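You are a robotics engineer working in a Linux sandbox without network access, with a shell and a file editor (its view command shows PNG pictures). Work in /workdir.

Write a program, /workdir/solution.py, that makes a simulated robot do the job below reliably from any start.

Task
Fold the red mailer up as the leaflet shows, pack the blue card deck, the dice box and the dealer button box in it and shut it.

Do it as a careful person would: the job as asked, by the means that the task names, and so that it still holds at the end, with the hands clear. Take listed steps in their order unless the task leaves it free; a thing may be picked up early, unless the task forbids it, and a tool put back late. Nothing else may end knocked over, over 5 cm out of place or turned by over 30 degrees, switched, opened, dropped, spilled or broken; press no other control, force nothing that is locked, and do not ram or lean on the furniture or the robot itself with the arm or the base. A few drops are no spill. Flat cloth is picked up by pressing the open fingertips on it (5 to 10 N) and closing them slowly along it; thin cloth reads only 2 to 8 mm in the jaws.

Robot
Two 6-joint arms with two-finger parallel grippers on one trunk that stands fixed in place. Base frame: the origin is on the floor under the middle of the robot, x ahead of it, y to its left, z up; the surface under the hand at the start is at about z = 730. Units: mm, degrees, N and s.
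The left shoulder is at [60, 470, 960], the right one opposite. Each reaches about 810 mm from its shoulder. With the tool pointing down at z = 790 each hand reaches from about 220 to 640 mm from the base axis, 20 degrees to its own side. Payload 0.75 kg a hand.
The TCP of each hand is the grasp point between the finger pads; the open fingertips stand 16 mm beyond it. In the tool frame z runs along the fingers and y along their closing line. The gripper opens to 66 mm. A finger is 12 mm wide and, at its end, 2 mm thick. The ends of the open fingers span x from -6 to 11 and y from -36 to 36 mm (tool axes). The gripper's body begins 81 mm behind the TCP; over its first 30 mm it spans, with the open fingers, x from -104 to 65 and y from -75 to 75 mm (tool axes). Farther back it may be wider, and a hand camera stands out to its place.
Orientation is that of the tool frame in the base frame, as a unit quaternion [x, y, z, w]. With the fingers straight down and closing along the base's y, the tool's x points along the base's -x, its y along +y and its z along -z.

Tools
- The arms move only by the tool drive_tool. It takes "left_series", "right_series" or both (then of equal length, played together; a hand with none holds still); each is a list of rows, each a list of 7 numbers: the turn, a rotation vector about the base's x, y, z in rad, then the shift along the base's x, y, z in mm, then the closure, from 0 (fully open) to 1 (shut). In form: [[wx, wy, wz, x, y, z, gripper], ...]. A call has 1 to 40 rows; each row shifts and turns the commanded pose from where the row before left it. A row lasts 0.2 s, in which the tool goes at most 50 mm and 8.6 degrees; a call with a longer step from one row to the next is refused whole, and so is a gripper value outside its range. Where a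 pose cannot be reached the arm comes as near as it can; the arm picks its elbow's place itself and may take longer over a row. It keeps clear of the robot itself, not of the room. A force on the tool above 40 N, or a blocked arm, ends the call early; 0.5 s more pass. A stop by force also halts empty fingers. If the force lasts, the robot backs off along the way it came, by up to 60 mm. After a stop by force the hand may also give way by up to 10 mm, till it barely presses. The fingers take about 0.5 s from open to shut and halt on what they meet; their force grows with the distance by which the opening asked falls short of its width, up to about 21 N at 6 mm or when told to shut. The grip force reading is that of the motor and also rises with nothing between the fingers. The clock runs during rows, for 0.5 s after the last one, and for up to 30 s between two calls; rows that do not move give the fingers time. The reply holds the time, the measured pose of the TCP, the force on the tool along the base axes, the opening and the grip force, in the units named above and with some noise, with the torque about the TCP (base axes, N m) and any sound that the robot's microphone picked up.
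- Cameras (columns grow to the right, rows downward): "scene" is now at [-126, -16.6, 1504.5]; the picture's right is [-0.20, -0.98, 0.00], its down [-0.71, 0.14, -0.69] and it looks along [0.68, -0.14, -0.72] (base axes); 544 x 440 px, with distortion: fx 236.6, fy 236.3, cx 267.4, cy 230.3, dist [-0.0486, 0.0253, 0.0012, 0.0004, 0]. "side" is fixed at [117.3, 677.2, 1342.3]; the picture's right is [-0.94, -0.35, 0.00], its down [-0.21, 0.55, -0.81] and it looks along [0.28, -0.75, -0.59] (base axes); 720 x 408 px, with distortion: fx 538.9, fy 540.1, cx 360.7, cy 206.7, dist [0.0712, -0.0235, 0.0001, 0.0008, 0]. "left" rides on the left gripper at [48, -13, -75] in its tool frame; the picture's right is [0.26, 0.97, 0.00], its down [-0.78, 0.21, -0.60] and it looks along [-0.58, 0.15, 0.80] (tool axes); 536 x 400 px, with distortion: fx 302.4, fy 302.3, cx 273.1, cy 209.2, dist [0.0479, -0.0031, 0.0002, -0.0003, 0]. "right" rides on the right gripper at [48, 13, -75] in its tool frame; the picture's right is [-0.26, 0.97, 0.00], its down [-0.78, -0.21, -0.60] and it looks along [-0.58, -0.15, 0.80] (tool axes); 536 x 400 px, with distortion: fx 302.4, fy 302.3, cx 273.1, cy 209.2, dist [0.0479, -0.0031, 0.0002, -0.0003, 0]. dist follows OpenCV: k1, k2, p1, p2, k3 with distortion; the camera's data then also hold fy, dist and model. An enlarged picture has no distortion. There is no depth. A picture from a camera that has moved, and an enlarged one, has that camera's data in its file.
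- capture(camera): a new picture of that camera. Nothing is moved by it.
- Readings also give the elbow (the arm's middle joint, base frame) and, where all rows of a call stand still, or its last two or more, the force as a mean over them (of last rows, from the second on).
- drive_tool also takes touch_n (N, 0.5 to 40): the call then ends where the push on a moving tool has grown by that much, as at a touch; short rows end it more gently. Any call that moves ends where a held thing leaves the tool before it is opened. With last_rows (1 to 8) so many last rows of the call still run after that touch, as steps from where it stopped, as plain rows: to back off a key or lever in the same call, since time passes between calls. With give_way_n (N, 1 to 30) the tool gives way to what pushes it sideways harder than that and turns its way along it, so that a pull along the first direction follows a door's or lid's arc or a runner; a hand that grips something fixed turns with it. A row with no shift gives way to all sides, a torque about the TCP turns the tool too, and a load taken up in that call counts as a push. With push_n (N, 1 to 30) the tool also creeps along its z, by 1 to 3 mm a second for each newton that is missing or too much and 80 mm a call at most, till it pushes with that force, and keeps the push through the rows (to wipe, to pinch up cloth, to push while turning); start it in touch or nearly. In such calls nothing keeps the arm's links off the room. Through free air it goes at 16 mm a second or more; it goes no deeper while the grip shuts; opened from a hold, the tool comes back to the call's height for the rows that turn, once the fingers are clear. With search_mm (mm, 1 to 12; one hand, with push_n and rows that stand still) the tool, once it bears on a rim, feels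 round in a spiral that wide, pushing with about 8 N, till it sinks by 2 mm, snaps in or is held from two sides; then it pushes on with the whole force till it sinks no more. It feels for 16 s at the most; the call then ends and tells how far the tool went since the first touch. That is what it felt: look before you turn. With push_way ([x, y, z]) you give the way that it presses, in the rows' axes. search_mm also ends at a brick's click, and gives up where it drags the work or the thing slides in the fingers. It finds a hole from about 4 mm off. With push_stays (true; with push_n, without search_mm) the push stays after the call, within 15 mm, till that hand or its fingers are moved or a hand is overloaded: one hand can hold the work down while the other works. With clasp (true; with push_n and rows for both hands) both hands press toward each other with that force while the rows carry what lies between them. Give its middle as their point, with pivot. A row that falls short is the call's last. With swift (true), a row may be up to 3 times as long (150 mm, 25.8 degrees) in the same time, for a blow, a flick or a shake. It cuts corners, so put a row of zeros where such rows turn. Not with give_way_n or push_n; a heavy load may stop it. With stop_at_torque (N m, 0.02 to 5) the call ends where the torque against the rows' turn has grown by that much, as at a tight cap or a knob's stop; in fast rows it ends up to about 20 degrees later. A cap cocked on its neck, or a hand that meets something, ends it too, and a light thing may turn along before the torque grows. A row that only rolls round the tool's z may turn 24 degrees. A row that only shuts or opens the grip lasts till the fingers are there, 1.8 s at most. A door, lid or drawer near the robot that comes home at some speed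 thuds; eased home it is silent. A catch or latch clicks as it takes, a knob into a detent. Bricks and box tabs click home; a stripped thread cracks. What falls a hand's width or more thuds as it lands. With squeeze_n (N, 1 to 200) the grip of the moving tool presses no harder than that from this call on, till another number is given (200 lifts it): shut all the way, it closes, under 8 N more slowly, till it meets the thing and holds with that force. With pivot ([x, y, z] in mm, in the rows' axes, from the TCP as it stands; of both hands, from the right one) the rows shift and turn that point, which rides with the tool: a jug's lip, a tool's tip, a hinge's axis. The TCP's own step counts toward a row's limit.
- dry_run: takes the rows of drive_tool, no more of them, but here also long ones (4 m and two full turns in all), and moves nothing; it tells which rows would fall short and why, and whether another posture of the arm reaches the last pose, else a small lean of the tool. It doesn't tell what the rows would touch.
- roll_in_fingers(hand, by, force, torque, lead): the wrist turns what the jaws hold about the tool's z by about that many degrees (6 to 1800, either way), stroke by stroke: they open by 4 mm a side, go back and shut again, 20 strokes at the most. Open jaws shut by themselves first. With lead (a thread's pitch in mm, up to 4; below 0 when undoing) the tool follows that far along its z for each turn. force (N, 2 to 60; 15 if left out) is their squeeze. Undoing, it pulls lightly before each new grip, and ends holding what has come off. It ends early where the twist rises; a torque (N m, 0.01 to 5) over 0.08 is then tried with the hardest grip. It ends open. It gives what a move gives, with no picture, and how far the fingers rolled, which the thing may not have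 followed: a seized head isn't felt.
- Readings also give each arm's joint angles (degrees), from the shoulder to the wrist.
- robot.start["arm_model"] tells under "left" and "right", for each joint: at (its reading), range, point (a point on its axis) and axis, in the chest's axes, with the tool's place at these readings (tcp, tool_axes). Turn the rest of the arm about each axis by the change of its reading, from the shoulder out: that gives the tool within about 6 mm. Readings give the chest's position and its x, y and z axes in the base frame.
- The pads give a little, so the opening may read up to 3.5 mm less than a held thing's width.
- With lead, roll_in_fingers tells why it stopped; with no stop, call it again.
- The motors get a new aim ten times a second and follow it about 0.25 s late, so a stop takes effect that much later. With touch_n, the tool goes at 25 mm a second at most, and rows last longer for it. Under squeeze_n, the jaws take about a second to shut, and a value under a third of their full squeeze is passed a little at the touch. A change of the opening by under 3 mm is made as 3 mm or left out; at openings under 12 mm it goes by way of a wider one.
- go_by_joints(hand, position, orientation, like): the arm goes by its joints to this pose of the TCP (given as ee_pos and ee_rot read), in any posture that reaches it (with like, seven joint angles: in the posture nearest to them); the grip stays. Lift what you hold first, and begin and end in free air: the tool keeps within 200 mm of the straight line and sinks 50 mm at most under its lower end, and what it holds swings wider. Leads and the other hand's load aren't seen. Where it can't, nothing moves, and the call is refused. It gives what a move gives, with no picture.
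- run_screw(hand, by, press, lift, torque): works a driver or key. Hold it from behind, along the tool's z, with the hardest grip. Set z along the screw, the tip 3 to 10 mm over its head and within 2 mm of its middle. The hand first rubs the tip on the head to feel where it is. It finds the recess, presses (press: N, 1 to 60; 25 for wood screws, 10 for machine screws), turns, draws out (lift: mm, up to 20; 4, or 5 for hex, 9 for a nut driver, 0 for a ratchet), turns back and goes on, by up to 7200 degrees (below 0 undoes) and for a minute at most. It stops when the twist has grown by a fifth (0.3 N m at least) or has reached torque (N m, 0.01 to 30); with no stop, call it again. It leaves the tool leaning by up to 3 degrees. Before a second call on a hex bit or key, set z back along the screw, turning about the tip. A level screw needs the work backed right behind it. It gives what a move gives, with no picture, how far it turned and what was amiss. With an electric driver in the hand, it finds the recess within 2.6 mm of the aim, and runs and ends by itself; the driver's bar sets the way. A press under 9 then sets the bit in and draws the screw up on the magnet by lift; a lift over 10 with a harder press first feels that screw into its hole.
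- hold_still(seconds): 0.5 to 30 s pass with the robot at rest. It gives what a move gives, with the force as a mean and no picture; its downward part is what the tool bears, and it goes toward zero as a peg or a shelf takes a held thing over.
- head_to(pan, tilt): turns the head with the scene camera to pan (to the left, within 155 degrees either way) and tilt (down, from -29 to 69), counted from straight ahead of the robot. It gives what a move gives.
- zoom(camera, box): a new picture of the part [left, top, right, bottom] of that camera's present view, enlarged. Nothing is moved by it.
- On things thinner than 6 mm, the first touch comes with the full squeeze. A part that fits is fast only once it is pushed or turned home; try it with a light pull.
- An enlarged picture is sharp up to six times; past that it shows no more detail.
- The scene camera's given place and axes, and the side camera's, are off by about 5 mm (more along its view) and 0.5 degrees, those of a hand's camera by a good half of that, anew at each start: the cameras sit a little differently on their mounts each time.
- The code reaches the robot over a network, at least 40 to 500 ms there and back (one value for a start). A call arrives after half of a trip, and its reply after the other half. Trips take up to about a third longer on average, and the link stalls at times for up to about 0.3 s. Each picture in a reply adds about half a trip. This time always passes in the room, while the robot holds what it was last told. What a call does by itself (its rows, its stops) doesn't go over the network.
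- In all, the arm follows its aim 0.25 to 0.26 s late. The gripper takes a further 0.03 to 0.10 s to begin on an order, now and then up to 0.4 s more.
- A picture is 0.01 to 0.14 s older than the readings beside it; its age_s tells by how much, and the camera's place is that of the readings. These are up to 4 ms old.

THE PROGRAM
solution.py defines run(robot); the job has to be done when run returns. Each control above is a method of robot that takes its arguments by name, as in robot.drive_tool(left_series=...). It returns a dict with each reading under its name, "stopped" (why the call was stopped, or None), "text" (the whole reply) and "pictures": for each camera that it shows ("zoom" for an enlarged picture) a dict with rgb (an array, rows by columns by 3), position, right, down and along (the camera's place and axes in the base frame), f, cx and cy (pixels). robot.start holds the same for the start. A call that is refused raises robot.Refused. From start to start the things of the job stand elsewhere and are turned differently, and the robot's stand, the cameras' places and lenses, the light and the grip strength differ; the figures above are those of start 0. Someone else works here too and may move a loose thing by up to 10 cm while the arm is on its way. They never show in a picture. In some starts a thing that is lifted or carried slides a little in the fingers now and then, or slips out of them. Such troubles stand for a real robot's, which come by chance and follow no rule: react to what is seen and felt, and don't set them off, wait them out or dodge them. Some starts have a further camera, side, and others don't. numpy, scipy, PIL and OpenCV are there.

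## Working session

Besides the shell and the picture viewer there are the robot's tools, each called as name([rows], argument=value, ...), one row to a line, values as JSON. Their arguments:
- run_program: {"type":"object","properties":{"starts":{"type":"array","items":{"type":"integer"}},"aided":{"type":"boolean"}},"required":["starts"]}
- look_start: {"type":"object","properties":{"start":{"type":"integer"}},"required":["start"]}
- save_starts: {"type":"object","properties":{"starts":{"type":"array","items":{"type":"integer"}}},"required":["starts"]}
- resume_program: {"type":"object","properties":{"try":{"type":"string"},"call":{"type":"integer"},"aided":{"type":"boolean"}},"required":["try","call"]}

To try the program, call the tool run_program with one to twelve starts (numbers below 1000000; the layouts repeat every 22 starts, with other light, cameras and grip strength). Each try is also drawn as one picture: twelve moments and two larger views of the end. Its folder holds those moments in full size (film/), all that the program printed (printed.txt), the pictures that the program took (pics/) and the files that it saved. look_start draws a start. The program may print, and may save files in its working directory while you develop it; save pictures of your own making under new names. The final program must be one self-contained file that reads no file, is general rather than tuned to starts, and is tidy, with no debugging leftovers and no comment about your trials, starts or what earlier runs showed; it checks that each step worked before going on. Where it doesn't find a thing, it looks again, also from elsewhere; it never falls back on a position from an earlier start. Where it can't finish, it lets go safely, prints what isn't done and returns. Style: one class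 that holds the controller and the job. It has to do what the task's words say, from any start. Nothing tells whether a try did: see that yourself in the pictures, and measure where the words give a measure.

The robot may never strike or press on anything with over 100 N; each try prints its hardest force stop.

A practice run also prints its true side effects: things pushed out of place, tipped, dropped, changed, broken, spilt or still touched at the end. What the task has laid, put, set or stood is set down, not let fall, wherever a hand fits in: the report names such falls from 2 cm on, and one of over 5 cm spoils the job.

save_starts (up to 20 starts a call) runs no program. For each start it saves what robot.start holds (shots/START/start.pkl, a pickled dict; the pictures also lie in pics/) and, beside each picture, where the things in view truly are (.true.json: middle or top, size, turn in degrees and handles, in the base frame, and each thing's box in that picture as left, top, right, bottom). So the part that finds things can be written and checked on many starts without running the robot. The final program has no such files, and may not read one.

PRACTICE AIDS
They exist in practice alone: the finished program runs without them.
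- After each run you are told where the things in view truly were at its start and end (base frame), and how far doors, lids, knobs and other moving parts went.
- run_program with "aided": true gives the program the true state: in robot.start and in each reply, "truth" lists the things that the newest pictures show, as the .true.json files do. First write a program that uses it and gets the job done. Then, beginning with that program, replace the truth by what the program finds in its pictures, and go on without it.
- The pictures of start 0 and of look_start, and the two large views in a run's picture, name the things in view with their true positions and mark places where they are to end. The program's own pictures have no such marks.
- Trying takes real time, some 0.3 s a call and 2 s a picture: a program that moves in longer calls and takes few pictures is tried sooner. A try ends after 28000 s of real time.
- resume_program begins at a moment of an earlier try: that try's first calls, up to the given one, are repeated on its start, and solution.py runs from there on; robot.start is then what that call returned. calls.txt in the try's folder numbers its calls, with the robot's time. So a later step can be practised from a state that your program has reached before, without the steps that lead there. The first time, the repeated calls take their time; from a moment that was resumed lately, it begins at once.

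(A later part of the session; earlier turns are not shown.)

```bash
cd /workdir; ls
```

```text
ba.py
core.py
dev.py
e1.py
e10.py
e11.py
e12.py
e13.py
e14.py
e15.py
e16.py
e17.py
e18.py
e19.py
e2.py
e20.py
e21.py
e22.py
e23.py
e24.py
e25.py
e3.py
e4.py
e5.py
e6.py
e7.py
e8.py
e9.py
kin.py
lib0.py
mk.py
mock.py
mont.py
pics
runs
shots
solution.py
start0
vis0.py
```

```bash
cd /workdir; cat core.py; cat dev.py; cat e25.py; cat mk.py
```

```text
import pickle
import numpy as np
import cv2
from scipy.ndimage import map_coordinates
from scipy.optimize import least_squares
from scipy.spatial.transform import Rotation as Rot
np.set_printoptions(precision=1, suppress=True, linewidth=200)

SIDE = {'left': 1, 'right': -1}
UPPER, UPPER_BEND, FORE, HAND = np.hypot(300, 60), np.arctan2(60, 300), 300.0, 199.75
PLAY = np.radians([0.29, 0.63, 0.38, 0.12, 0.12, 0.27])
SAG = np.radians([0, 0.21, 0.15, 1.1, 0.3, 0])
GIVE = 1 / np.array([100.0, 265, 300, 100, 80, 20])
TABLE = 730.0


def unit(v):
    v = np.asarray(v, float)
    return v / np.linalg.norm(v)


def rot_z(a):
    c, s = np.cos(a), np.sin(a)
    return np.array([[c, -s, 0], [s, c, 0], [0, 0, 1]])


def rot_y(a):
    c, s = np.cos(a), np.sin(a)
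    return np.array([[c, 0, s], [0, 1, 0], [-s, 0, c]])


def rot_x(a):
    c, s = np.cos(a), np.sin(a)
    return np.array([[1, 0, 0], [0, c, -s], [0, s, c]])


def turn(vec):
    return cv2.Rodrigues(np.asarray(vec, float))[0]


def turn_of(R):
    return Rot.from_matrix(R).as_rotvec()


def frame(z, y):
    z = unit(z)
    y = unit(np.asarray(y, float) - z * np.dot(y, z))
    return np.column_stack([np.cross(y, z), y, z])


def chain(hand, q):
    s = -SIDE[hand]
    a = rot_z(s * q[0])
    f = a @ rot_y(q[1] + q[2])
    g = f @ rot_z(s * q[3])
    R = g @ rot_y(q[4]) @ rot_z(s * q[5])
    b = np.array([60.0, -470.0 * s, 960.0])
    e = b + (a @ rot_y(q[1] + UPPER_BEND))[:, 2] * UPPER
    w = e + f[:, 2] * FORE
    axes = np.array([[0, 0, s], a[:, 1], a[:, 1], s * f[:, 2], g[:, 1], s * R[:, 2]])
    return w + R[:, 2] * HAND, R, np.array([b, b, e, w, w, w]), axes


def forward(hand, q):
    return chain(hand, q)[:2]


def weight_torque(hand, q):
    p, R, at, axes = chain(hand, q)
    torque = np.zeros(6)
    for centre, mass, n in (((at[1] + at[2]) / 2, 0.9, 2), ((at[2] + at[3]) / 2, 0.7, 3), (p + R @ [-15, 0, -110], 0.7, 6)):
        arm = centre - at[:n]
        torque[:n] += (axes[:n, 0] * arm[:, 1] - axes[:n, 1] * arm[:, 0]) * mass * 9.81e-3
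    return torque


def inverse(hand, p, R, near=None):
    s = -SIDE[hand]
    w = p - R[:, 2] * HAND - [60.0, -470.0 * s, 960.0]
    heading, out = np.arctan2(w[1], w[0]), np.hypot(w[0], w[1])
    bend = np.arccos(np.clip((w @ w - UPPER ** 2 - FORE ** 2) / (2 * UPPER * FORE), -1, 1))
    lean = np.arctan2(out, w[2]) - np.arctan2(FORE * np.sin(bend), UPPER + FORE * np.cos(bend))
    M = (rot_z(heading) @ rot_y(lean + bend)).T @ R
    q = np.array([s * heading, lean - UPPER_BEND, bend + UPPER_BEND, s * np.arctan2(M[1, 2], M[0, 2]),
                  np.arccos(np.clip(M[2, 2], -1, 1)), s * np.arctan2(M[2, 1], -M[2, 0])])
    if near is None:
        return q
    other = q * [1, 1, 1, 1, -1, 1] - np.pi * np.sign(q) * [0, 0, 0, 1, 0, 1]
    return min((q, other), key=lambda x: np.abs(x - near).sum())


def blank_panels():
    """name: (parent, point on the crease, crease axis, outline), all in the flat blank's axes."""
    def both(half):
        return half + [(u, -v) for u, v in half[::-1]]
    panels = {
        'floor': (None, (0, 0), (0, 1), both([(-59, 98), (59, 98)])),
        'front': ('floor', (-59, 0), (0, 1), both([(-126, 95), (-59, 95)])),
        'back': ('floor', (59, 0), (0, -1), both([(59, 95), (127, 95)])),
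        'lid': ('back', (127, 0), (0, -1), both([(127, 87), (241.5, 87)])),
        'tuck': ('lid', (241.5, 0), (0, -1), both([(241.5, 82.5), (283, 82.5), (293, 80), (300.5, 72.5), (303, 62.5)]))}
    ear = [(61.5, 95), (62.5, 146), (67, 151), (109, 151), (123.5, 126), (124, 95)]
    for hand, s in SIDE.items():
        for name, parent, crease, outline in (
                ('front ear', 'front', 95, [(-u, v) for u, v in ear]),
                ('back ear', 'back', 95, ear),
                ('wing', 'lid', 87, [(128.5, 87), (131, 98), (137, 110), (146, 122.5), (161, 135.5), (177.5, 145), (212.5, 145), (234, 87)]),
                ('outer', 'floor', 98, [(-60, 98), (-60, 166), (60, 166), (60, 98)]),
                ('top', hand + ' outer', 166, [(-56, 166), (-56, 173), (56, 173), (56, 166)]),
                ('inner', hand + ' top', 173, [(-56, 173), (-53.3, 239.7), (53.3, 239.7), (56, 173)])):
            panels[hand + ' ' + name] = (parent, (0, s * crease), (s, 0), [(u, s * v) for u, v in outline])
    return panels


PANELS = blank_panels()


def fold(angles):
    """Each panel's turn and shift in the box's axes, for crease angles in degrees."""
    placed = {}
    for name, (parent, point, axis, _) in PANELS.items():
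        R0, p0 = placed[parent] if parent else (np.eye(3), np.array([0, 0, 1.5]))
        R = turn(np.radians(angles.get(name, 0)) * np.array([*axis, 0.0]))
        point = np.array([*point, 0.0])
        placed[name] = R0 @ R, p0 + R0 @ (point - R @ point)
    return placed


class Core:
    def __init__(self, robot):
        self.robot = robot
        self.now = robot.start
        self.log = []
        self.offset = {h: np.zeros(6) for h in SIDE}
        self.flex = {h: np.zeros(6) for h in SIDE}
        self.shift = {h: np.zeros(3) for h in SIDE}
        self.press = {h: np.zeros(3) for h in SIDE}
        self.way = {h: np.zeros(6) for h in SIDE}
        self.grip = {h: 1 - self.now[h + '_gripper_width'] / 66 for h in SIDE}
        self.command, self.aim, self.wish = {}, {}, {}
        for h in SIDE:
            self.resync(h)

    def joints(self, hand):
        return np.radians(np.delete(self.now[hand + '_joint angles'], 2))

    def true_joints(self, hand, q):
        return q + self.offset[hand] - self.flex[hand] * weight_torque(hand, q)

    def pose(self, hand):
        p, R = forward(hand, self.true_joints(hand, self.joints(hand)))
        return p + self.shift[hand], R

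    def resync(self, hand, sagging=True):
        q = self.joints(hand)
        self.command[hand] = forward(hand, q + sagging * SAG * weight_torque(hand, q))
        self.aim[hand], self.wish[hand] = self.pose(hand), q
        self.way[hand] = np.zeros(6)

    def steps(self, hand, path, speed, spin):
        p, R = self.aim[hand]
        g, f = self.grip[hand], self.press[hand]
        out = []
        for p1, R1, g1, f1 in path:
            g1 = g if g1 is None else g1
            f1 = np.array([0.0, 0.0, -f1]) if np.isscalar(f1) else np.asarray(f1, float)
            q, q1 = inverse(hand, p, R), inverse(hand, p1, R1)
            w = turn_of(R1 @ R.T)
            wide = np.degrees(np.linalg.norm(w)) > 35 or abs(q1[5] - q[5]) > np.pi
            swing = np.degrees(max(np.linalg.norm(w), wide * abs(q1[5] - q[5]) * 1.2))
            n = int(np.ceil(max(np.linalg.norm(p1 - p) / speed, swing / spin, np.linalg.norm(f1 - f) / 5, 1)))
            for k in np.arange(1, n + 1) / n:
                out.append((p + (p1 - p) * k, forward(hand, q + (q1 - q) * k)[1] if wide else turn(w * k) @ R, g1, f + (f1 - f) * k))
            p, R, g, f = p1, R1, g1, f1
        return out

    def rows(self, hand, steps):
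        rows = []
        for p, R, g, f in steps:
            q = inverse(hand, p - self.shift[hand], R)
            load = weight_torque(hand, q)
            _, _, at, axes = chain(hand, q)
            push = np.cross(axes, p + R[:, 2] * 16 - at) @ f / 1000
            q = q - self.offset[hand] + self.flex[hand] * load
            self.way[hand] = np.clip(self.way[hand] + (q - self.wish[hand]) / np.radians(0.1), -1, 1)
            cp, cR = forward(hand, q + SAG * load + PLAY * self.way[hand] + GIVE * push)
            self.press[hand] = f
            w, d = turn_of(cR @ self.command[hand][1].T), cp - self.command[hand][0]
            w, d = w / max(1, np.linalg.norm(w) / 0.149), d / max(1, np.linalg.norm(d) / 49.5)
            rows.append([float(x) for x in (*w, *d, np.clip(g, 0, 1))])
            self.command[hand] = self.command[hand][0] + d, turn(w) @ self.command[hand][1]
            self.wish[hand], self.aim[hand], self.grip[hand] = q, (p, R), g
        return rows

    def move(self, speed=25, spin=6, free=False, rest=0, left=None, right=None, **options):
        steps = {h: self.steps(h, path, speed, spin) for h, path in (('left', left), ('right', right)) if path}
        n = max(len(s) for s in steps.values()) + rest
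        for i in range(0, n, 40):
            series = {h + '_series': self.rows(h, (s + s[-1:] * n)[i:min(n, i + 40)]) for h, s in steps.items()}
            self.now = self.robot.drive_tool(**series, **options)
            self.log.append(('move', series, {h: (self.aim[h], self.command[h], self.press[h], self.way[h], self.wish[h], self.grip[h]) for h in SIDE}, {k: v for k, v in self.now.items() if k != 'pictures'}))
            extra = [l for l in self.now['text'].split('\n') if l.strip() and not l.startswith(('clock', 'left_', 'right_', 'chest', 'head pan', 'stops so far')) and 'joints allow' not in l]
            if extra:
                print('  !!', extra)
            if self.now['stopped'] or 'out of reach' in self.now['text']:
                for h in steps:
                    self.resync(h, 'now the measured' not in self.now['text'])
                return False
        if free:
            for h in steps:
                self.learn(h)
        return True

    def learn(self, hand):
        q = self.joints(hand)
        miss = np.clip(q - self.wish[hand], -0.02, 0.02)
        qc = inverse(hand, *self.command[hand], q)
        self.command[hand] = forward(hand, qc + miss * np.abs(self.way[hand]))
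        self.wish[hand] = self.wish[hand] + miss

    def goto(self, tol=3.0, tries=2, **kw):
        ok = self.move(free=True, **kw)
        for _ in range(tries):
            off = {h: [(*self.aim[h], None, 0)] for h in SIDE if kw.get(h) and np.linalg.norm(self.pose(h)[0] - self.aim[h][0]) > tol}
            if not ok or not off:
                break
            ok = self.move(free=True, rest=1, **off)
        return ok

SHORT={'left back ear':'LBE','left front ear':'LFE','right back ear':'RBE','right front ear':'RFE','left outer wall':'LO','left wall top':'LT','left inner wall':'LI','right outer wall':'RO','right wall top':'RT','right inner wall':'RI','back wall':'B','front wall':'F','lid':'LID','tuck flap':'TK','left lid wing':'LW','right lid wing':'RW'}
class Dev(Core):
    def state(s,ignore=(),**k):
        if (type(s.robot).__name__=='Mock'): s.robot.set(s,{a.replace('_',' '):b for a,b in k.items()},ignore)
    def truth_box(s,c=None):
        if (type(s.robot).__name__=='Mock'):
            if c: s.c=np.array([*c,TABLE]); s.M=np.eye(3)
            return
        t=[t for t in s.now['truth'] if t['name']=='red mailer'][0]
        s.c=np.array([*t['centre'][:2],TABLE]); s.M=rot_z(np.radians(t['yaw']+90))
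    def cal0(s):
        s.offset={'left':np.radians([-0.52,-0.57,0.76,1.56,-0.71,0.23]),'right':np.radians([0.89,-0.01,0.54,-2.2,-1.59,-1.43])}
        s.flex={'left':np.radians([0,.04,-.11,-.29,-.26,.33]),'right':np.radians([0,-.03,-.08,-.08,-.19,0])}
        s.shift={'left':np.array([-1.3,2.35,-1.95]),'right':np.array([-2.9,0,-.5])}
        for h in SIDE: s.resync(h)
        if STATE and type(s.robot).__name__!='Mock':
            for h,e in pickle.loads(STATE).items():
                s.aim[h],s.command[h]=e[:2]
                if len(e)>2: s.press[h],s.way[h],s.wish[h],s.grip[h]=e[2:]
    def at(s,uvw,z,y,g=1,tip=(0,0,16),f=0):
        R=s.M@frame(z,y); return s.c+s.M@np.asarray(uvw,float)-R@np.asarray(tip,float),R,g,(f if np.isscalar(f) else s.M@np.asarray(f,float))
    def spot(s,panel,angles,pt):
        R,p=fold(angles)[panel]; return R@np.asarray(pt,float)+p
    def on(s,panel,angles,pt,z,y,g=1,tip=(0,0,16),f=0):
        R,p=fold(angles)[panel]; return s.at(R@np.asarray(pt,float)+p,R@np.asarray(z,float),R@np.asarray(y,float),g,tip,f)
    def st(s,tag='',h=None,tip=(0,0,16),r=None):
        if (type(s.robot).__name__=='Mock'): return s.robot.report(tag)
        r=r or s.now; T=r['truth']; m=[t for t in T if t['name']=='red mailer']
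        a={SHORT[t['name'][11:]]:round(t['now'],1) for t in T if t['name'][11:] in SHORT}
        o=f"{tag:10s} t={s.now['clock']:.0f} "
        if m: o+=f"box {m[0]['centre']} {m[0]['yaw']+90:.0f} tilt {m[0]['tilt']} "
        for k in ([h] if isinstance(h,str) else h or []):
            p,R=s.pose(k); o+=f"{k[0]}:{s.M.T@(p+R@np.array(tip,float)-s.c)} F{s.M.T@np.array(s.now[k+'_wrist_force'])} w{s.now[k+'_gripper_width']:.0f} "
        print(o,' '.join(f'{k}={v}' for k,v in sorted(a.items()) if v), '')
    def shot(s,cam='scene',uvw=(0,0,40),size=220):
        if (type(s.robot).__name__=='Mock'): return
        if cam in SIDE:
            r=s.robot.capture(camera=cam)
        else:
            if not hasattr(s,'cams'): s.cams={}
            if cam not in s.cams: s.cams[cam]=s.robot.capture(camera=cam)['pictures'][cam]
            p=s.cams[cam]; d=s.c+s.M@np.array(uvw,float)-p['position']; k=p['f']/(d@p['along'])
            x=p['cx']+k*d@p['right']; y=p['cy']+k*d@p['down']; w=k*size; hh=w*p['rgb'].shape[0]/p['rgb'].shape[1]
            r=s.robot.zoom(camera=cam,box=[float(x-w),float(y-hh),float(x+w),float(y+hh)])
        s.log.append(('pic',cam,list(r['pictures'].values())[0],r.get('truth'),{k:v for k,v in s.now.items() if k not in('pictures','truth')}))
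        if 'truth' in r: s.now=dict(s.now,truth=r['truth'])
        return r
    def save(s):
        if not (type(s.robot).__name__=='Mock'): pickle.dump(s.log,open('log.pkl','wb'))
def lean(tilt,az):
    t,a=np.radians([tilt,az]); return np.array([np.sin(t)*np.cos(a),np.sin(t)*np.sin(a),-np.cos(t)])
def level(tilt,az):
    a=np.radians(az); return lean(tilt,az),(-np.sin(a),np.cos(a),0)

def hold(s,h,uv,f=15,o=None,high=100):
    o=o or (lean(14,-80*SIDE[h]),(-SIDE[h],0,0)); A=lambda w,f=0:s.at((*uv,w),*o,g=1,f=f)
    s.goto(**{h:[A(high)]}); s.goto(**{h:[A(15)]})
    s.move(**{h:[A(4),A(3,f)]},speed=5); s.st('hold',h)
def edge_lift(s,h,panel,pt,out,steps,tilt=8,push=10,down=3,ysign=1,angles={},hinge=None,high=40,follow=0,gap=7,g=0,yaw=0,speed=2.5,mix=None):
    hinge=hinge or panel; out=np.array([*out,0.]); t=np.radians(tilt)
    z=-out*np.sin(t)-[0,0,np.cos(t)]; y=-out*ysign; tip=(0,-33*(1-g)*ysign if g<1 else 2*ysign,16); e=np.array([*pt,0.])
    z=turn(out*np.radians(yaw))@z
    A=lambda p,f=0,T=np.eye(3):s.at(p,T@z,T@y,g,tip,f); up=np.array([0,0,1.])
    s.goto(**{h:[A(e+out*gap+up*high)]}); s.goto(**{h:[A(e+out*gap+up*8)]},tol=1.2)
    gap-=1
    s.move(**{h:[A(e+out*gap+up*.5),A(e+out*gap+up*.5,down),A(e+up*.5,down),A(e-out+up*.5,-out*push-up*down)]},speed=2.5,rest=1); s.st('in',h,tip)
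    a0=0
    for a1 in steps:
        path=[]
        for a in np.linspace(a0,a1,4)[1:]:
            R,p=fold({**angles,**(mix(a) if mix else {hinge:a})})[panel]; T=turn(turn_of(R)*follow); path.append(A(R@(e-out-up)+p,-R@out*push,T))
        s.move(**{h:path},speed=speed); s.st(f'lift{a1}',h,tip); a0=a1
    q=R@(e+out*4)+p
    s.move(**{h:[A(q,0,T),A([*(e+out*7)[:2],q[2]],0,T)]},speed=6); s.st('rel',h,tip)
def drag(s,pts,c1,h1,f=10,speed=8,tilt=10):
    """pts: {hand:(u,v)}"""
    c0=s.c.copy(); h0=np.arctan2(s.M[1,0],s.M[0,0]); h1=np.radians(h1); c1=np.array([*c1,TABLE])
    def P(h,t,w,f=0):
        R=frame(lean(tilt,-90*SIDE[h]),(0,1,0)); p=c0+(c1-c0)*t**2+rot_z(h0+(h1-h0)*t)@[*pts[h],w]
        return p-R[:,2]*16,R,1,f
    s.goto(**{h:[P(h,0,100)] for h in pts}); s.goto(**{h:[P(h,0,15)] for h in pts})
    s.move(**{h:[P(h,0,4),P(h,0,3,f)] for h in pts},speed=5); s.st('press',list(pts))
    n=int(max(np.linalg.norm(P(h,1,0)[0]-P(h,0,0)[0]) for h in pts)*1.15/speed)+2
    s.move(**{h:[P(h,t,3,f) for t in np.arange(1,n+1)/n] for h in pts},speed=50); s.truth_box(); 
    if type(s.robot).__name__=='Mock': cc,MM=c1,rot_z(h1)
    s.st('dragged',list(pts))
    s.move(**{h:[P(h,1,4),P(h,1,60)] for h in pts},speed=15)
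    if type(s.robot).__name__=='Mock': s.c,s.M=cc,MM
def chain_angles(back,s,rest={}):
    """natural lid/tuck angles with a push at s mm beyond the lid hinge"""
    el=lambda a:min(a,.42*a+6.5); inv=lambda e,r:max(e+r,(e-6.5)/.42)
    a={'back':back,'lid':0,'tuck':0}
    for _ in range(4):
        F=el(back)*190/(s+68*np.cos(np.radians(a['lid']+(a['tuck'] if s>114.5 else 0)))) if s>0 else 0
        a['lid']=inv(max(F*s,0)/174,rest.get('lid',0)); a['tuck']=inv(max(F*(s-114.5),0)/165,rest.get('tuck',0))
    return a
def push_path(s,h,keys,side,v=0,ysign=1,g=0,flat=False):
    """keys: (panel,angles,u,tilt,fn,ft); side=+1 hand on +u side"""
    out=[]
    for panel,ang,u,tilt,fn,ft in keys:
        R,p=fold(ang)[panel]; z=lean(tilt,90+90*side)
        y=(0,ysign,0) if flat else -np.cross(z,[0,1,0])*side*ysign
        tip=(0,0,16) if flat else (0,-33*(1-g)*ysign,16)
        out.append(s.at(R@[u,v,-1.5]+p,z,y,g,tip,R@np.array([-side*ft,0,fn])))
    return out
def M(a,k=22): return k*min(a,12)
def sweep(s,h,segs,side,v,ysign=1,flat=False,holder=None,speed=6):
    """segs: list of (g,[keys]); holder=(hand,uv,o,f)"""
    bias=getattr(s,'bias',0)
    for g,keys in segs:
        path=push_path(s,h,keys,side,v,ysign,g,flat); ns=[s.M@fold(k[1])[k[0]][0][:,2] for k in keys]
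        mv={h:[(p+n*bias,R,g,f) for (p,R,g,f),n in zip(path,ns)]}
        if holder:
            H,uv,o,f=holder; fx=(s.M.T@path[-1][3])[0]*.7; mv[H]=[s.at((*uv,3),*o,g=1,f=(-fx,0,-f))]
        s.move(speed=speed,rest=1,**mv)
        tip=np.array((0,0,16) if flat else (0,-33*(1-g)*ysign,16)); p,R=s.pose(h); e=path[-1][0]+path[-1][1]@tip-p-R@tip
        bias=s.bias=float(np.clip(bias+.7*e@ns[-1],-15,25))
        s.st('%.0f b%.0f'%(max(keys[-1][1].values()),bias),h,tip)
        if holder and type(s.robot).__name__!='Mock':
            p,R=s.pose(H); print('      holder',s.M.T@(p+R[:,2]*16-s.c),s.M.T@np.array(s.now[H+'_wrist_force']))
def angles_now(s,default):
    a=dict(default)
    if type(s.robot).__name__=='Mock': return a
    K={'B':'back','F':'front','LID':'lid','TK':'tuck','LBE':'left back ear','LFE':'left front ear','RBE':'right back ear','RFE':'right front ear','LW':'left wing','RW':'right wing','LO':'left outer','LT':'left top','LI':'left inner','RO':'right outer','RT':'right top','RI':'right inner'}
    for t in s.now['truth']:
        if t['name'][11:] in SHORT: a[K[SHORT[t['name'][11:]]]]=t['now']
    return a
def floor_hold(s,h,f=22,v=34,u=0,tilt=24):
    sg=SIDE[h]; o=(lean(tilt,-90*sg),(-sg,0,0)); A=lambda w,f=0,dv=0:s.at((u,sg*(v-dv),w),*o,g=1,f=f)
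    s.goto(**{h:[A(120)]}); s.goto(**{h:[A(60),A(15)]}); s.move(**{h:[A(4),A(3,f)]},speed=5); s.st('hold',h)
    return lambda: s.move(**{h:[A(4),A(120),s.at((u,sg*200,170),lean(10,-90*sg),o[1],1)]},speed=20)
def ear(s,h,wall,ang,top=168):
    sg=SIDE[h]; e=1 if wall=='back' else -1; name=f'{h} {wall} ear'; e0=ang.get(name,0); path=[]
    K=np.array([(-25,20,-90,0),(10,42,-90,0),(35,42,-90,0),(70,32,-95,30),(110,26,-125,70),(160,27,-152,90)] if e<0 else [(0,46,-90,0),(50,42,-88,0),(90,24,-85,25),(120,17,-40,55),(160,25,-25,75)],float)
    for a in np.linspace(e0-6,top-6,10):
        t,az,b=[np.interp(a,K[:,0],K[:,i]) for i in(1,2,3)]; b=np.radians(b); w=ang[wall]; w=np.interp(a,[e0,30,90,160],[w,max(w,78),max(w,78),70])
        path.append(s.at(s.spot(name,{**ang,wall:w,name:a},(e*(59+22),sg*(95+43),0)),lean(t,az*sg),(-sg*np.sin(b),np.cos(b),0),1))
    R=path[0][1]; c=s.spot(name,ang,(e*109,sg*151,0)); p=s.c+s.M@[c[0]+e*28,sg*138,24]-R[:,2]*16
    s.goto(**{h:[s.at((-10,sg*190,110),lean(25,-90*sg),(0,1,0)),(p-R[:,2]*60,R,1,0)]}); s.goto(**{h:[(p,R,1,0)]},tol=5); s.st('behind',h)
    s.move(**{h:path[:4]},speed=10); s.st('ear 1',h); s.move(**{h:path[4:]},speed=9,rest=1); s.st('ear',h)
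    p,R,g,f=path[-1]; n=s.M@[-e*10,0,0]
    s.move(**{h:[(p+n-R[:,2]*15,R,1,0),(p+n+[0,0,90],R,1,0)]},speed=15); s.st('ear up')
def roll(s,h,u=-5):
    sg=SIDE[h]
    def T(v,w,tilt,g=0,finger=1,f=0,back=0): # finger=+1 outer/lower, -1 inner/upper
        z=rot_x(-sg*np.radians(tilt))@lean(back,0); y=rot_x(-sg*np.radians(tilt))@[0,1,0]
        return s.at((u,sg*v,w),z,y,g,(0,sg*finger*33*(1-g),16),f)
    def on(o,k,r):
        p=s.spot(h+' inner',{h+' outer':o,h+' top':k*.4,h+' inner':k*.6},(0,sg*(173+r),-2.5)); return sg*p[1],p[2]
    tip=lambda finger,g=0:(0,sg*finger*33*(1-g),16)
    s.move(**{h:[T(262,60,10),T(257,40,50)]}); s.goto(**{h:[T(252,9,52)]}); s.move(**{h:[T(218,7,52)]},speed=6); s.st('under',h,tip(1))
    s.move(**{h:[T(*on(o,k,45),t) for o,k,t in((5,18,55),(20,25,58),(40,25,58),(60,25,58),(80,28,58),(90,35,58))]},speed=14); s.st('up',h,tip(1))
    s.move(**{h:[T(*on(o,k,45),t) for o,k,t in((70,25,58),(45,18,58))]+[T(225,85,60),T(255,80,62),T(225,100,62,0,-1)]},speed=20); s.st('off',h,tip(-1))
    s.move(**{h:[T(*on(o,k,48),t,0,-1) for o,k,t in((40,15,62),(55,22,62),(72,28,62),(90,35,60))]},speed=12); s.st('up2',h,tip(-1))
    def K(k,t,back):
        v,w=on(90,k,48); return T(v,w,t,max(0,1-(101-v)/np.cos(np.radians(t))/66),-1,back=back)
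    for seg in(((45,54,0),(55,48,0),(65,42,0),(75,35,2)),((85,28,4),(95,22,6),(105,17,8),(115,12,10)),((125,8,10),(135,5,10),(145,2,10)),((155,0,10),(165,0,10))):
        path=[K(*a) for a in seg]; s.move(**{h:path},speed=6); s.st(f'knee{seg[-1][0]}',h,tip(-1,path[-1][2]))
    s.move(**{h:[T(94.5,22,0,1,-1,back=10)]},speed=4,rest=3); s.st('pinch',h)
    s.move(**{h:[T(94.5,21,0,1,-1,12,back=10)]},speed=4,rest=3); s.st('press',h)
    s.shot('scene',uvw=(0,sg*60,40),size=170)
def run(robot):
    s=Dev(robot); s.cal0(); s.truth_box((358,2)); MOCK=type(robot).__name__=='Mock'
    ang=angles_now(s,{'front':88,'back':61,'lid':-15,'tuck':8,'left front ear':85,'right front ear':88,'left back ear':82,'right back ear':84})
    h,H='right','left'; sg=-1; u=-5
    def T(v,w,tilt,g=0,finger=1,f=0,back=0):
        z=rot_x(-sg*np.radians(tilt))@lean(back,0); y=rot_x(-sg*np.radians(tilt))@[0,1,0]
        return s.at((u,sg*v,w),z,y,g,(0,sg*finger*33*(1-g),16),f)
    def on(o,k,r):
        p=s.spot(h+' inner',{h+' outer':o,h+' top':k*.4,h+' inner':k*.6},(0,sg*(173+r),-2.5)); return sg*p[1],p[2]
    tip=lambda finger,g=0:(0,sg*finger*33*(1-g),16)
    def K(k,t,back):
        v,w=on(90,k,48); return T(v,w,t,max(0,1-(101-v)/np.cos(np.radians(t))/66),-1,back=back)
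    if MOCK: s.move(left=[s.at((0,34,3),lean(24,-90),(-1,0,0))],right=[K(35,60,0)]); s.st('pre')
    s.state(ignore=('right back ear','right front ear'),**ang)
    def seg(*keys):
        path=[K(*a) for a in keys]; s.move(**{h:path},speed=6); s.st(f'knee{keys[-1][0]}',h,tip(-1,path[-1][2]))
    seg((45,54,0),(55,48,2),(65,42,4),(75,35,7),(85,28,10),(95,22,13),(105,17,16),(115,12,18))
    o=(lean(24,-90),(-1,0,0))
    s.move(left=[s.at((0,34,4),*o),s.at((0,45,40),*o),s.at((0,90,110),*o),s.at((20,230,120),lean(40,-90),(-1,0,0))],speed=15); s.st('left')
    L=lambda b,l,v,off=4:s.at(s.spot('lid',{'back':b,'lid':l},(200,v,-off)),lean(66,-112),(0,1,0),1)
    s.move(left=[L(ang['back'],-15,210,40)]); s.goto(left=[L(ang['back'],-15,65,28)],tol=6); s.st('behind','left')
    s.state(ignore=('right back ear','right front ear','lid','left wing'),**dict(ang,back=90,lid=-12))
    s.move(left=[L(b,l,65) for b,l in((ang['back'],-15),(75,-15),(88,-14),(92,-8))],speed=8); s.st('pushed','left'); s.truth_box()
    seg((125,8,18),(135,5,18),(145,2,18)); seg((155,0,18),(165,0,18))
    s.move(**{h:[T(94.5,22,0,1,-1,back=18)]},speed=4,rest=3); s.st('pinch',h)
    s.move(**{h:[T(94.5,21,0,1,-1,12,back=18)]},speed=4,rest=3); s.st('press',h)
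    s.shot('scene',uvw=(0,sg*60,40),size=170)
    s.move(**{h:[T(94.5,22,0,1,-1,0,back=18),T(84.5,22,0,.7,-1,0,back=18)]},rest=3); s.st('opened',h)
    s.save()
import sys,pickle,subprocess
state=None
if len(sys.argv)>2:
    run,call=sys.argv[2],int(sys.argv[3]); t=float([l for l in open(f'runs/{run}/calls.txt') if l.split()[0]==str(call)][0].split()[1]); st={}
    for l in pickle.load(open(f'runs/{run}/log.pkl','rb')):
        if l[0]=='move' and l[3]['clock']<=t+.11: st.update(l[2])
    state=pickle.dumps(st)
open('solution.py','w').write(open('core.py').read()+f'\nSTATE={state!r}\n'+open('dev.py').read()+open(sys.argv[1]+'.py').read())
subprocess.run('python mock.py | cut -c1-170',shell=True)
```

```bash
cd /workdir; python mk.py e25 032_start0 150; cat mock.py; sed -n 140,160p runs/032_start0/calls.txt | cut -c1-150
```

```text
pre        l[49,42,93,32,30,113] r[34,30,119,103,47,-56] 
knee115    l[49,42,93,32,30,113] r[57,30,103,-19,28,75] r:q5=18
left       l[17,14,124,59,46,64] r[57,30,103,-19,28,75] l:rail-left back ear=5
behind     l[22,67,45,68,81,25] r[57,30,103,-19,28,75] l:lim2=3 l:fP-left wing=-1 l:fM-left wing=0 l:fM-lid=4
pushed     l[27,43,83,73,73,12] r[57,30,103,-19,28,75] l:lim2=5 l:fM-tuck=6
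knee145    l[27,43,83,73,73,12] r[59,35,97,-23,39,77] 
knee165    l[27,43,83,73,73,12] r[59,36,97,-24,40,77] 
pinch      l[27,43,83,73,73,12] r[59,36,98,-25,39,78] 
press      l[27,43,83,73,73,12] r[59,36,98,-25,39,78] 
opened     l[27,43,83,73,73,12] r[59,36,98,-25,39,78] 
"""Offline run of solution.py with an ideal robot: reports joint margins and clearances."""
import sys,pickle,importlib.util,itertools,numpy as np,cv2
from scipy.spatial import cKDTree
spec=importlib.util.spec_from_file_location('sol','solution.py'); S=importlib.util.module_from_spec(spec); spec.loader.exec_module(S)
def loft(secs,step=5):
    out=[]
    for a,b in zip(secs[:-1],secs[1:]):
        a,b=np.array(a,float),np.array(b,float)
        for t in np.linspace(0,1,int(abs(b[0]-a[0])/step)+2):
            z,x0,x1,y0,y1=a+(b-a)*t; xs=np.linspace(x0,x1,int((x1-x0)/step)+2); ys=np.linspace(y0,y1,int((y1-y0)/step)+2)
            out+=[(x,y,z) for x in xs for y in ys if t in(0,1) or x in(x0,x1) or y in(y0,y1)]
    return np.array(out)
FING=loft([(16,-5,7,0,2),(-42,-27,27,0,24),(-78,-22,22,0,24)],4)
PARTS={'rail':loft([(-78,-26,26,-75,75),(-97,-26,26,-75,75)],6),'d405':loft([(-88,-104,-62,-21,21),(-125,-100,-55,-21,21)],6),'wrist':loft([(-97,-55,22,-25,25),(-150,-30,22,-25,25),(-225,-25,25,-30,30)],8)}
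CAM=loft([(-72,44,65,4,26),(-95,44,65,4,26)],6); PARTS['cam']=CAM
def cloud(g,h):
    o=33*(1-g); return dict(PARTS,cam=CAM*[1,-S.SIDE[h],1],fP=FING+[0,o,0],fM=FING*[1,-1,1]-[0,o,0])
MAPS={}
for n,(_,_,_,o) in S.PANELS.items():
    m=np.ones((700,700),'u1'); cv2.fillPoly(m,[np.round(np.array(o)[:,::-1]+350).astype('i4')],0); MAPS[n]=cv2.distanceTransform(m,cv2.DIST_L2,5)
LIM=np.array([[-175,175],[-104,70],[2,178],[-175,175],[-105,126],[-175,175]])
class Mock:
    mock=True
    class Refused(Exception): pass
    def __init__(s,start=0):
        s.start=pickle.load(open(f'shots/{start}/start.pkl','rb')); s.q={h:np.radians(np.delete(s.start[h+'_joint angles'],2)) for h in S.SIDE}
        s.job=None; s.acc={}; s.angles=None; s.t=0; s.g={h:0 for h in S.SIDE}; s.aims={h:[] for h in S.SIDE}
        rows=S.Core.rows
        def spy(job,h,steps):
            s.job=job; s.aims[h]=steps; return rows(job,h,steps)
        S.Core.rows=spy; s.cur={h:S.forward(h,s.q[h]) for h in S.SIDE}
    def set(s,job,angles,ignore): s.angles=angles; s.ignore=ignore
    def note(s,k,v,lim):
        if v<lim: s.acc[k]=min(s.acc.get(k,1e9),v)
    def drive_tool(s,left_series=None,right_series=None,**k):
        ser={h:r for h,r in(('left',left_series),('right',right_series)) if r}; n=len(list(ser.values())[0]); s.t+=n*.2+1
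        for i in range(n):
            for h in ser:
                p,R,g,f=s.aims[h][i]; s.cur[h]=p,R; s.g[h]=g
                q=S.inverse(h,p,R,s.q[h]); d=np.degrees(q); s.note(h[0]+':jump',-np.abs(np.degrees(q-s.q[h])).max(),-25); s.q[h]=q
                s.note(h[0]+':q5',abs(d[4]),22); s.note(h[0]+':bend',d[2]-11.3,30)
                for j in range(6): s.note(f'{h[0]}:lim{j+1}',min(d[j]-LIM[j,0],LIM[j,1]-d[j]),8)
            W={h:{k:P@s.cur[h][1].T+s.cur[h][0] for k,P in cloud(s.g[h],h).items()} for h in S.SIDE}
            if np.linalg.norm(s.cur['left'][0]-s.cur['right'][0])<330:
                s.note('hands',cKDTree(np.vstack(list(W['left'].values()))[::2]).query(np.vstack(list(W['right'].values()))[::3],distance_upper_bound=50)[0].min(),40)
            for h in ser:
                for k,P in W[h].items():
                    s.note(f'{h[0]}:{k}-plate',np.hypot(np.maximum(P[:,0]-180,0),np.maximum(P[:,2]-835,0)).min(),12)
                    if k in PARTS: s.note(f'{h[0]}:{k}-table',P[:,2].min()-730,25)
                    else: s.note(f'{h[0]}:finger-table',P[P[:,2].argmin(),2]-730,-4)
                    if s.angles is not None and P[:,2].min()<1000:
                        L=(P-s.job.c)@s.job.M
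                        for name,(R,p) in S.fold(s.angles).items():
                            if name in s.ignore or name=='floor' or (k not in PARTS and abs(R[2,2]-1)<1e-6 and p[2]<2): continue
                            X=(L-p)@R; ij=np.clip(np.round(X[:,:2]+350).astype(int),0,699)
                            s.note(f'{h[0]}:{k}-{name}',np.hypot(MAPS[name][ij[:,0],ij[:,1]],X[:,2]).min()-1.5,7)
        return s.reply()
    def reply(s):
        r=dict(s.start,text='',stopped=None,clock=s.t)
        for h in S.SIDE:
            q=s.job.wish[h] if s.job else s.q[h]; r[h+'_joint angles']=list(np.insert(np.degrees(q),2,0)); r[h+'_gripper_width']=66*(1-s.g[h])
        return r
    def head_to(s,**k): return s.reply()
    def hold_still(s,**k): return s.reply()
    def report(s,tag):
        print(f'{tag:10s}',' '.join(h[0]+str(np.degrees(s.q[h]).round().astype(int).tolist()).replace(' ','') for h in S.SIDE),' '.join(f'{k}={v:.0f}' for k,v in s.acc.items())); s.acc={}
if __name__=='__main__': S.run(Mock(int(sys.argv[1]) if len(sys.argv)>1 else 0))
140 340.2 s drive_tool
141 343.7 s drive_tool
142 347.0 s drive_tool
143 349.8 s drive_tool
144 352.4 s drive_tool
145 357.8 s drive_tool
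146 359.1 s drive_tool
147 361.3 s drive_tool
148 365.5 s drive_tool
149 369.0 s drive_tool
150 373.0 s drive_tool
151 375.1 s drive_tool
152 377.2 s drive_tool
153 379.2 s drive_tool
154 380.7 s drive_tool
155 382.5 s drive_tool
156 384.6 s drive_tool
157 384.9 s capture
158 385.4 s zoom
```

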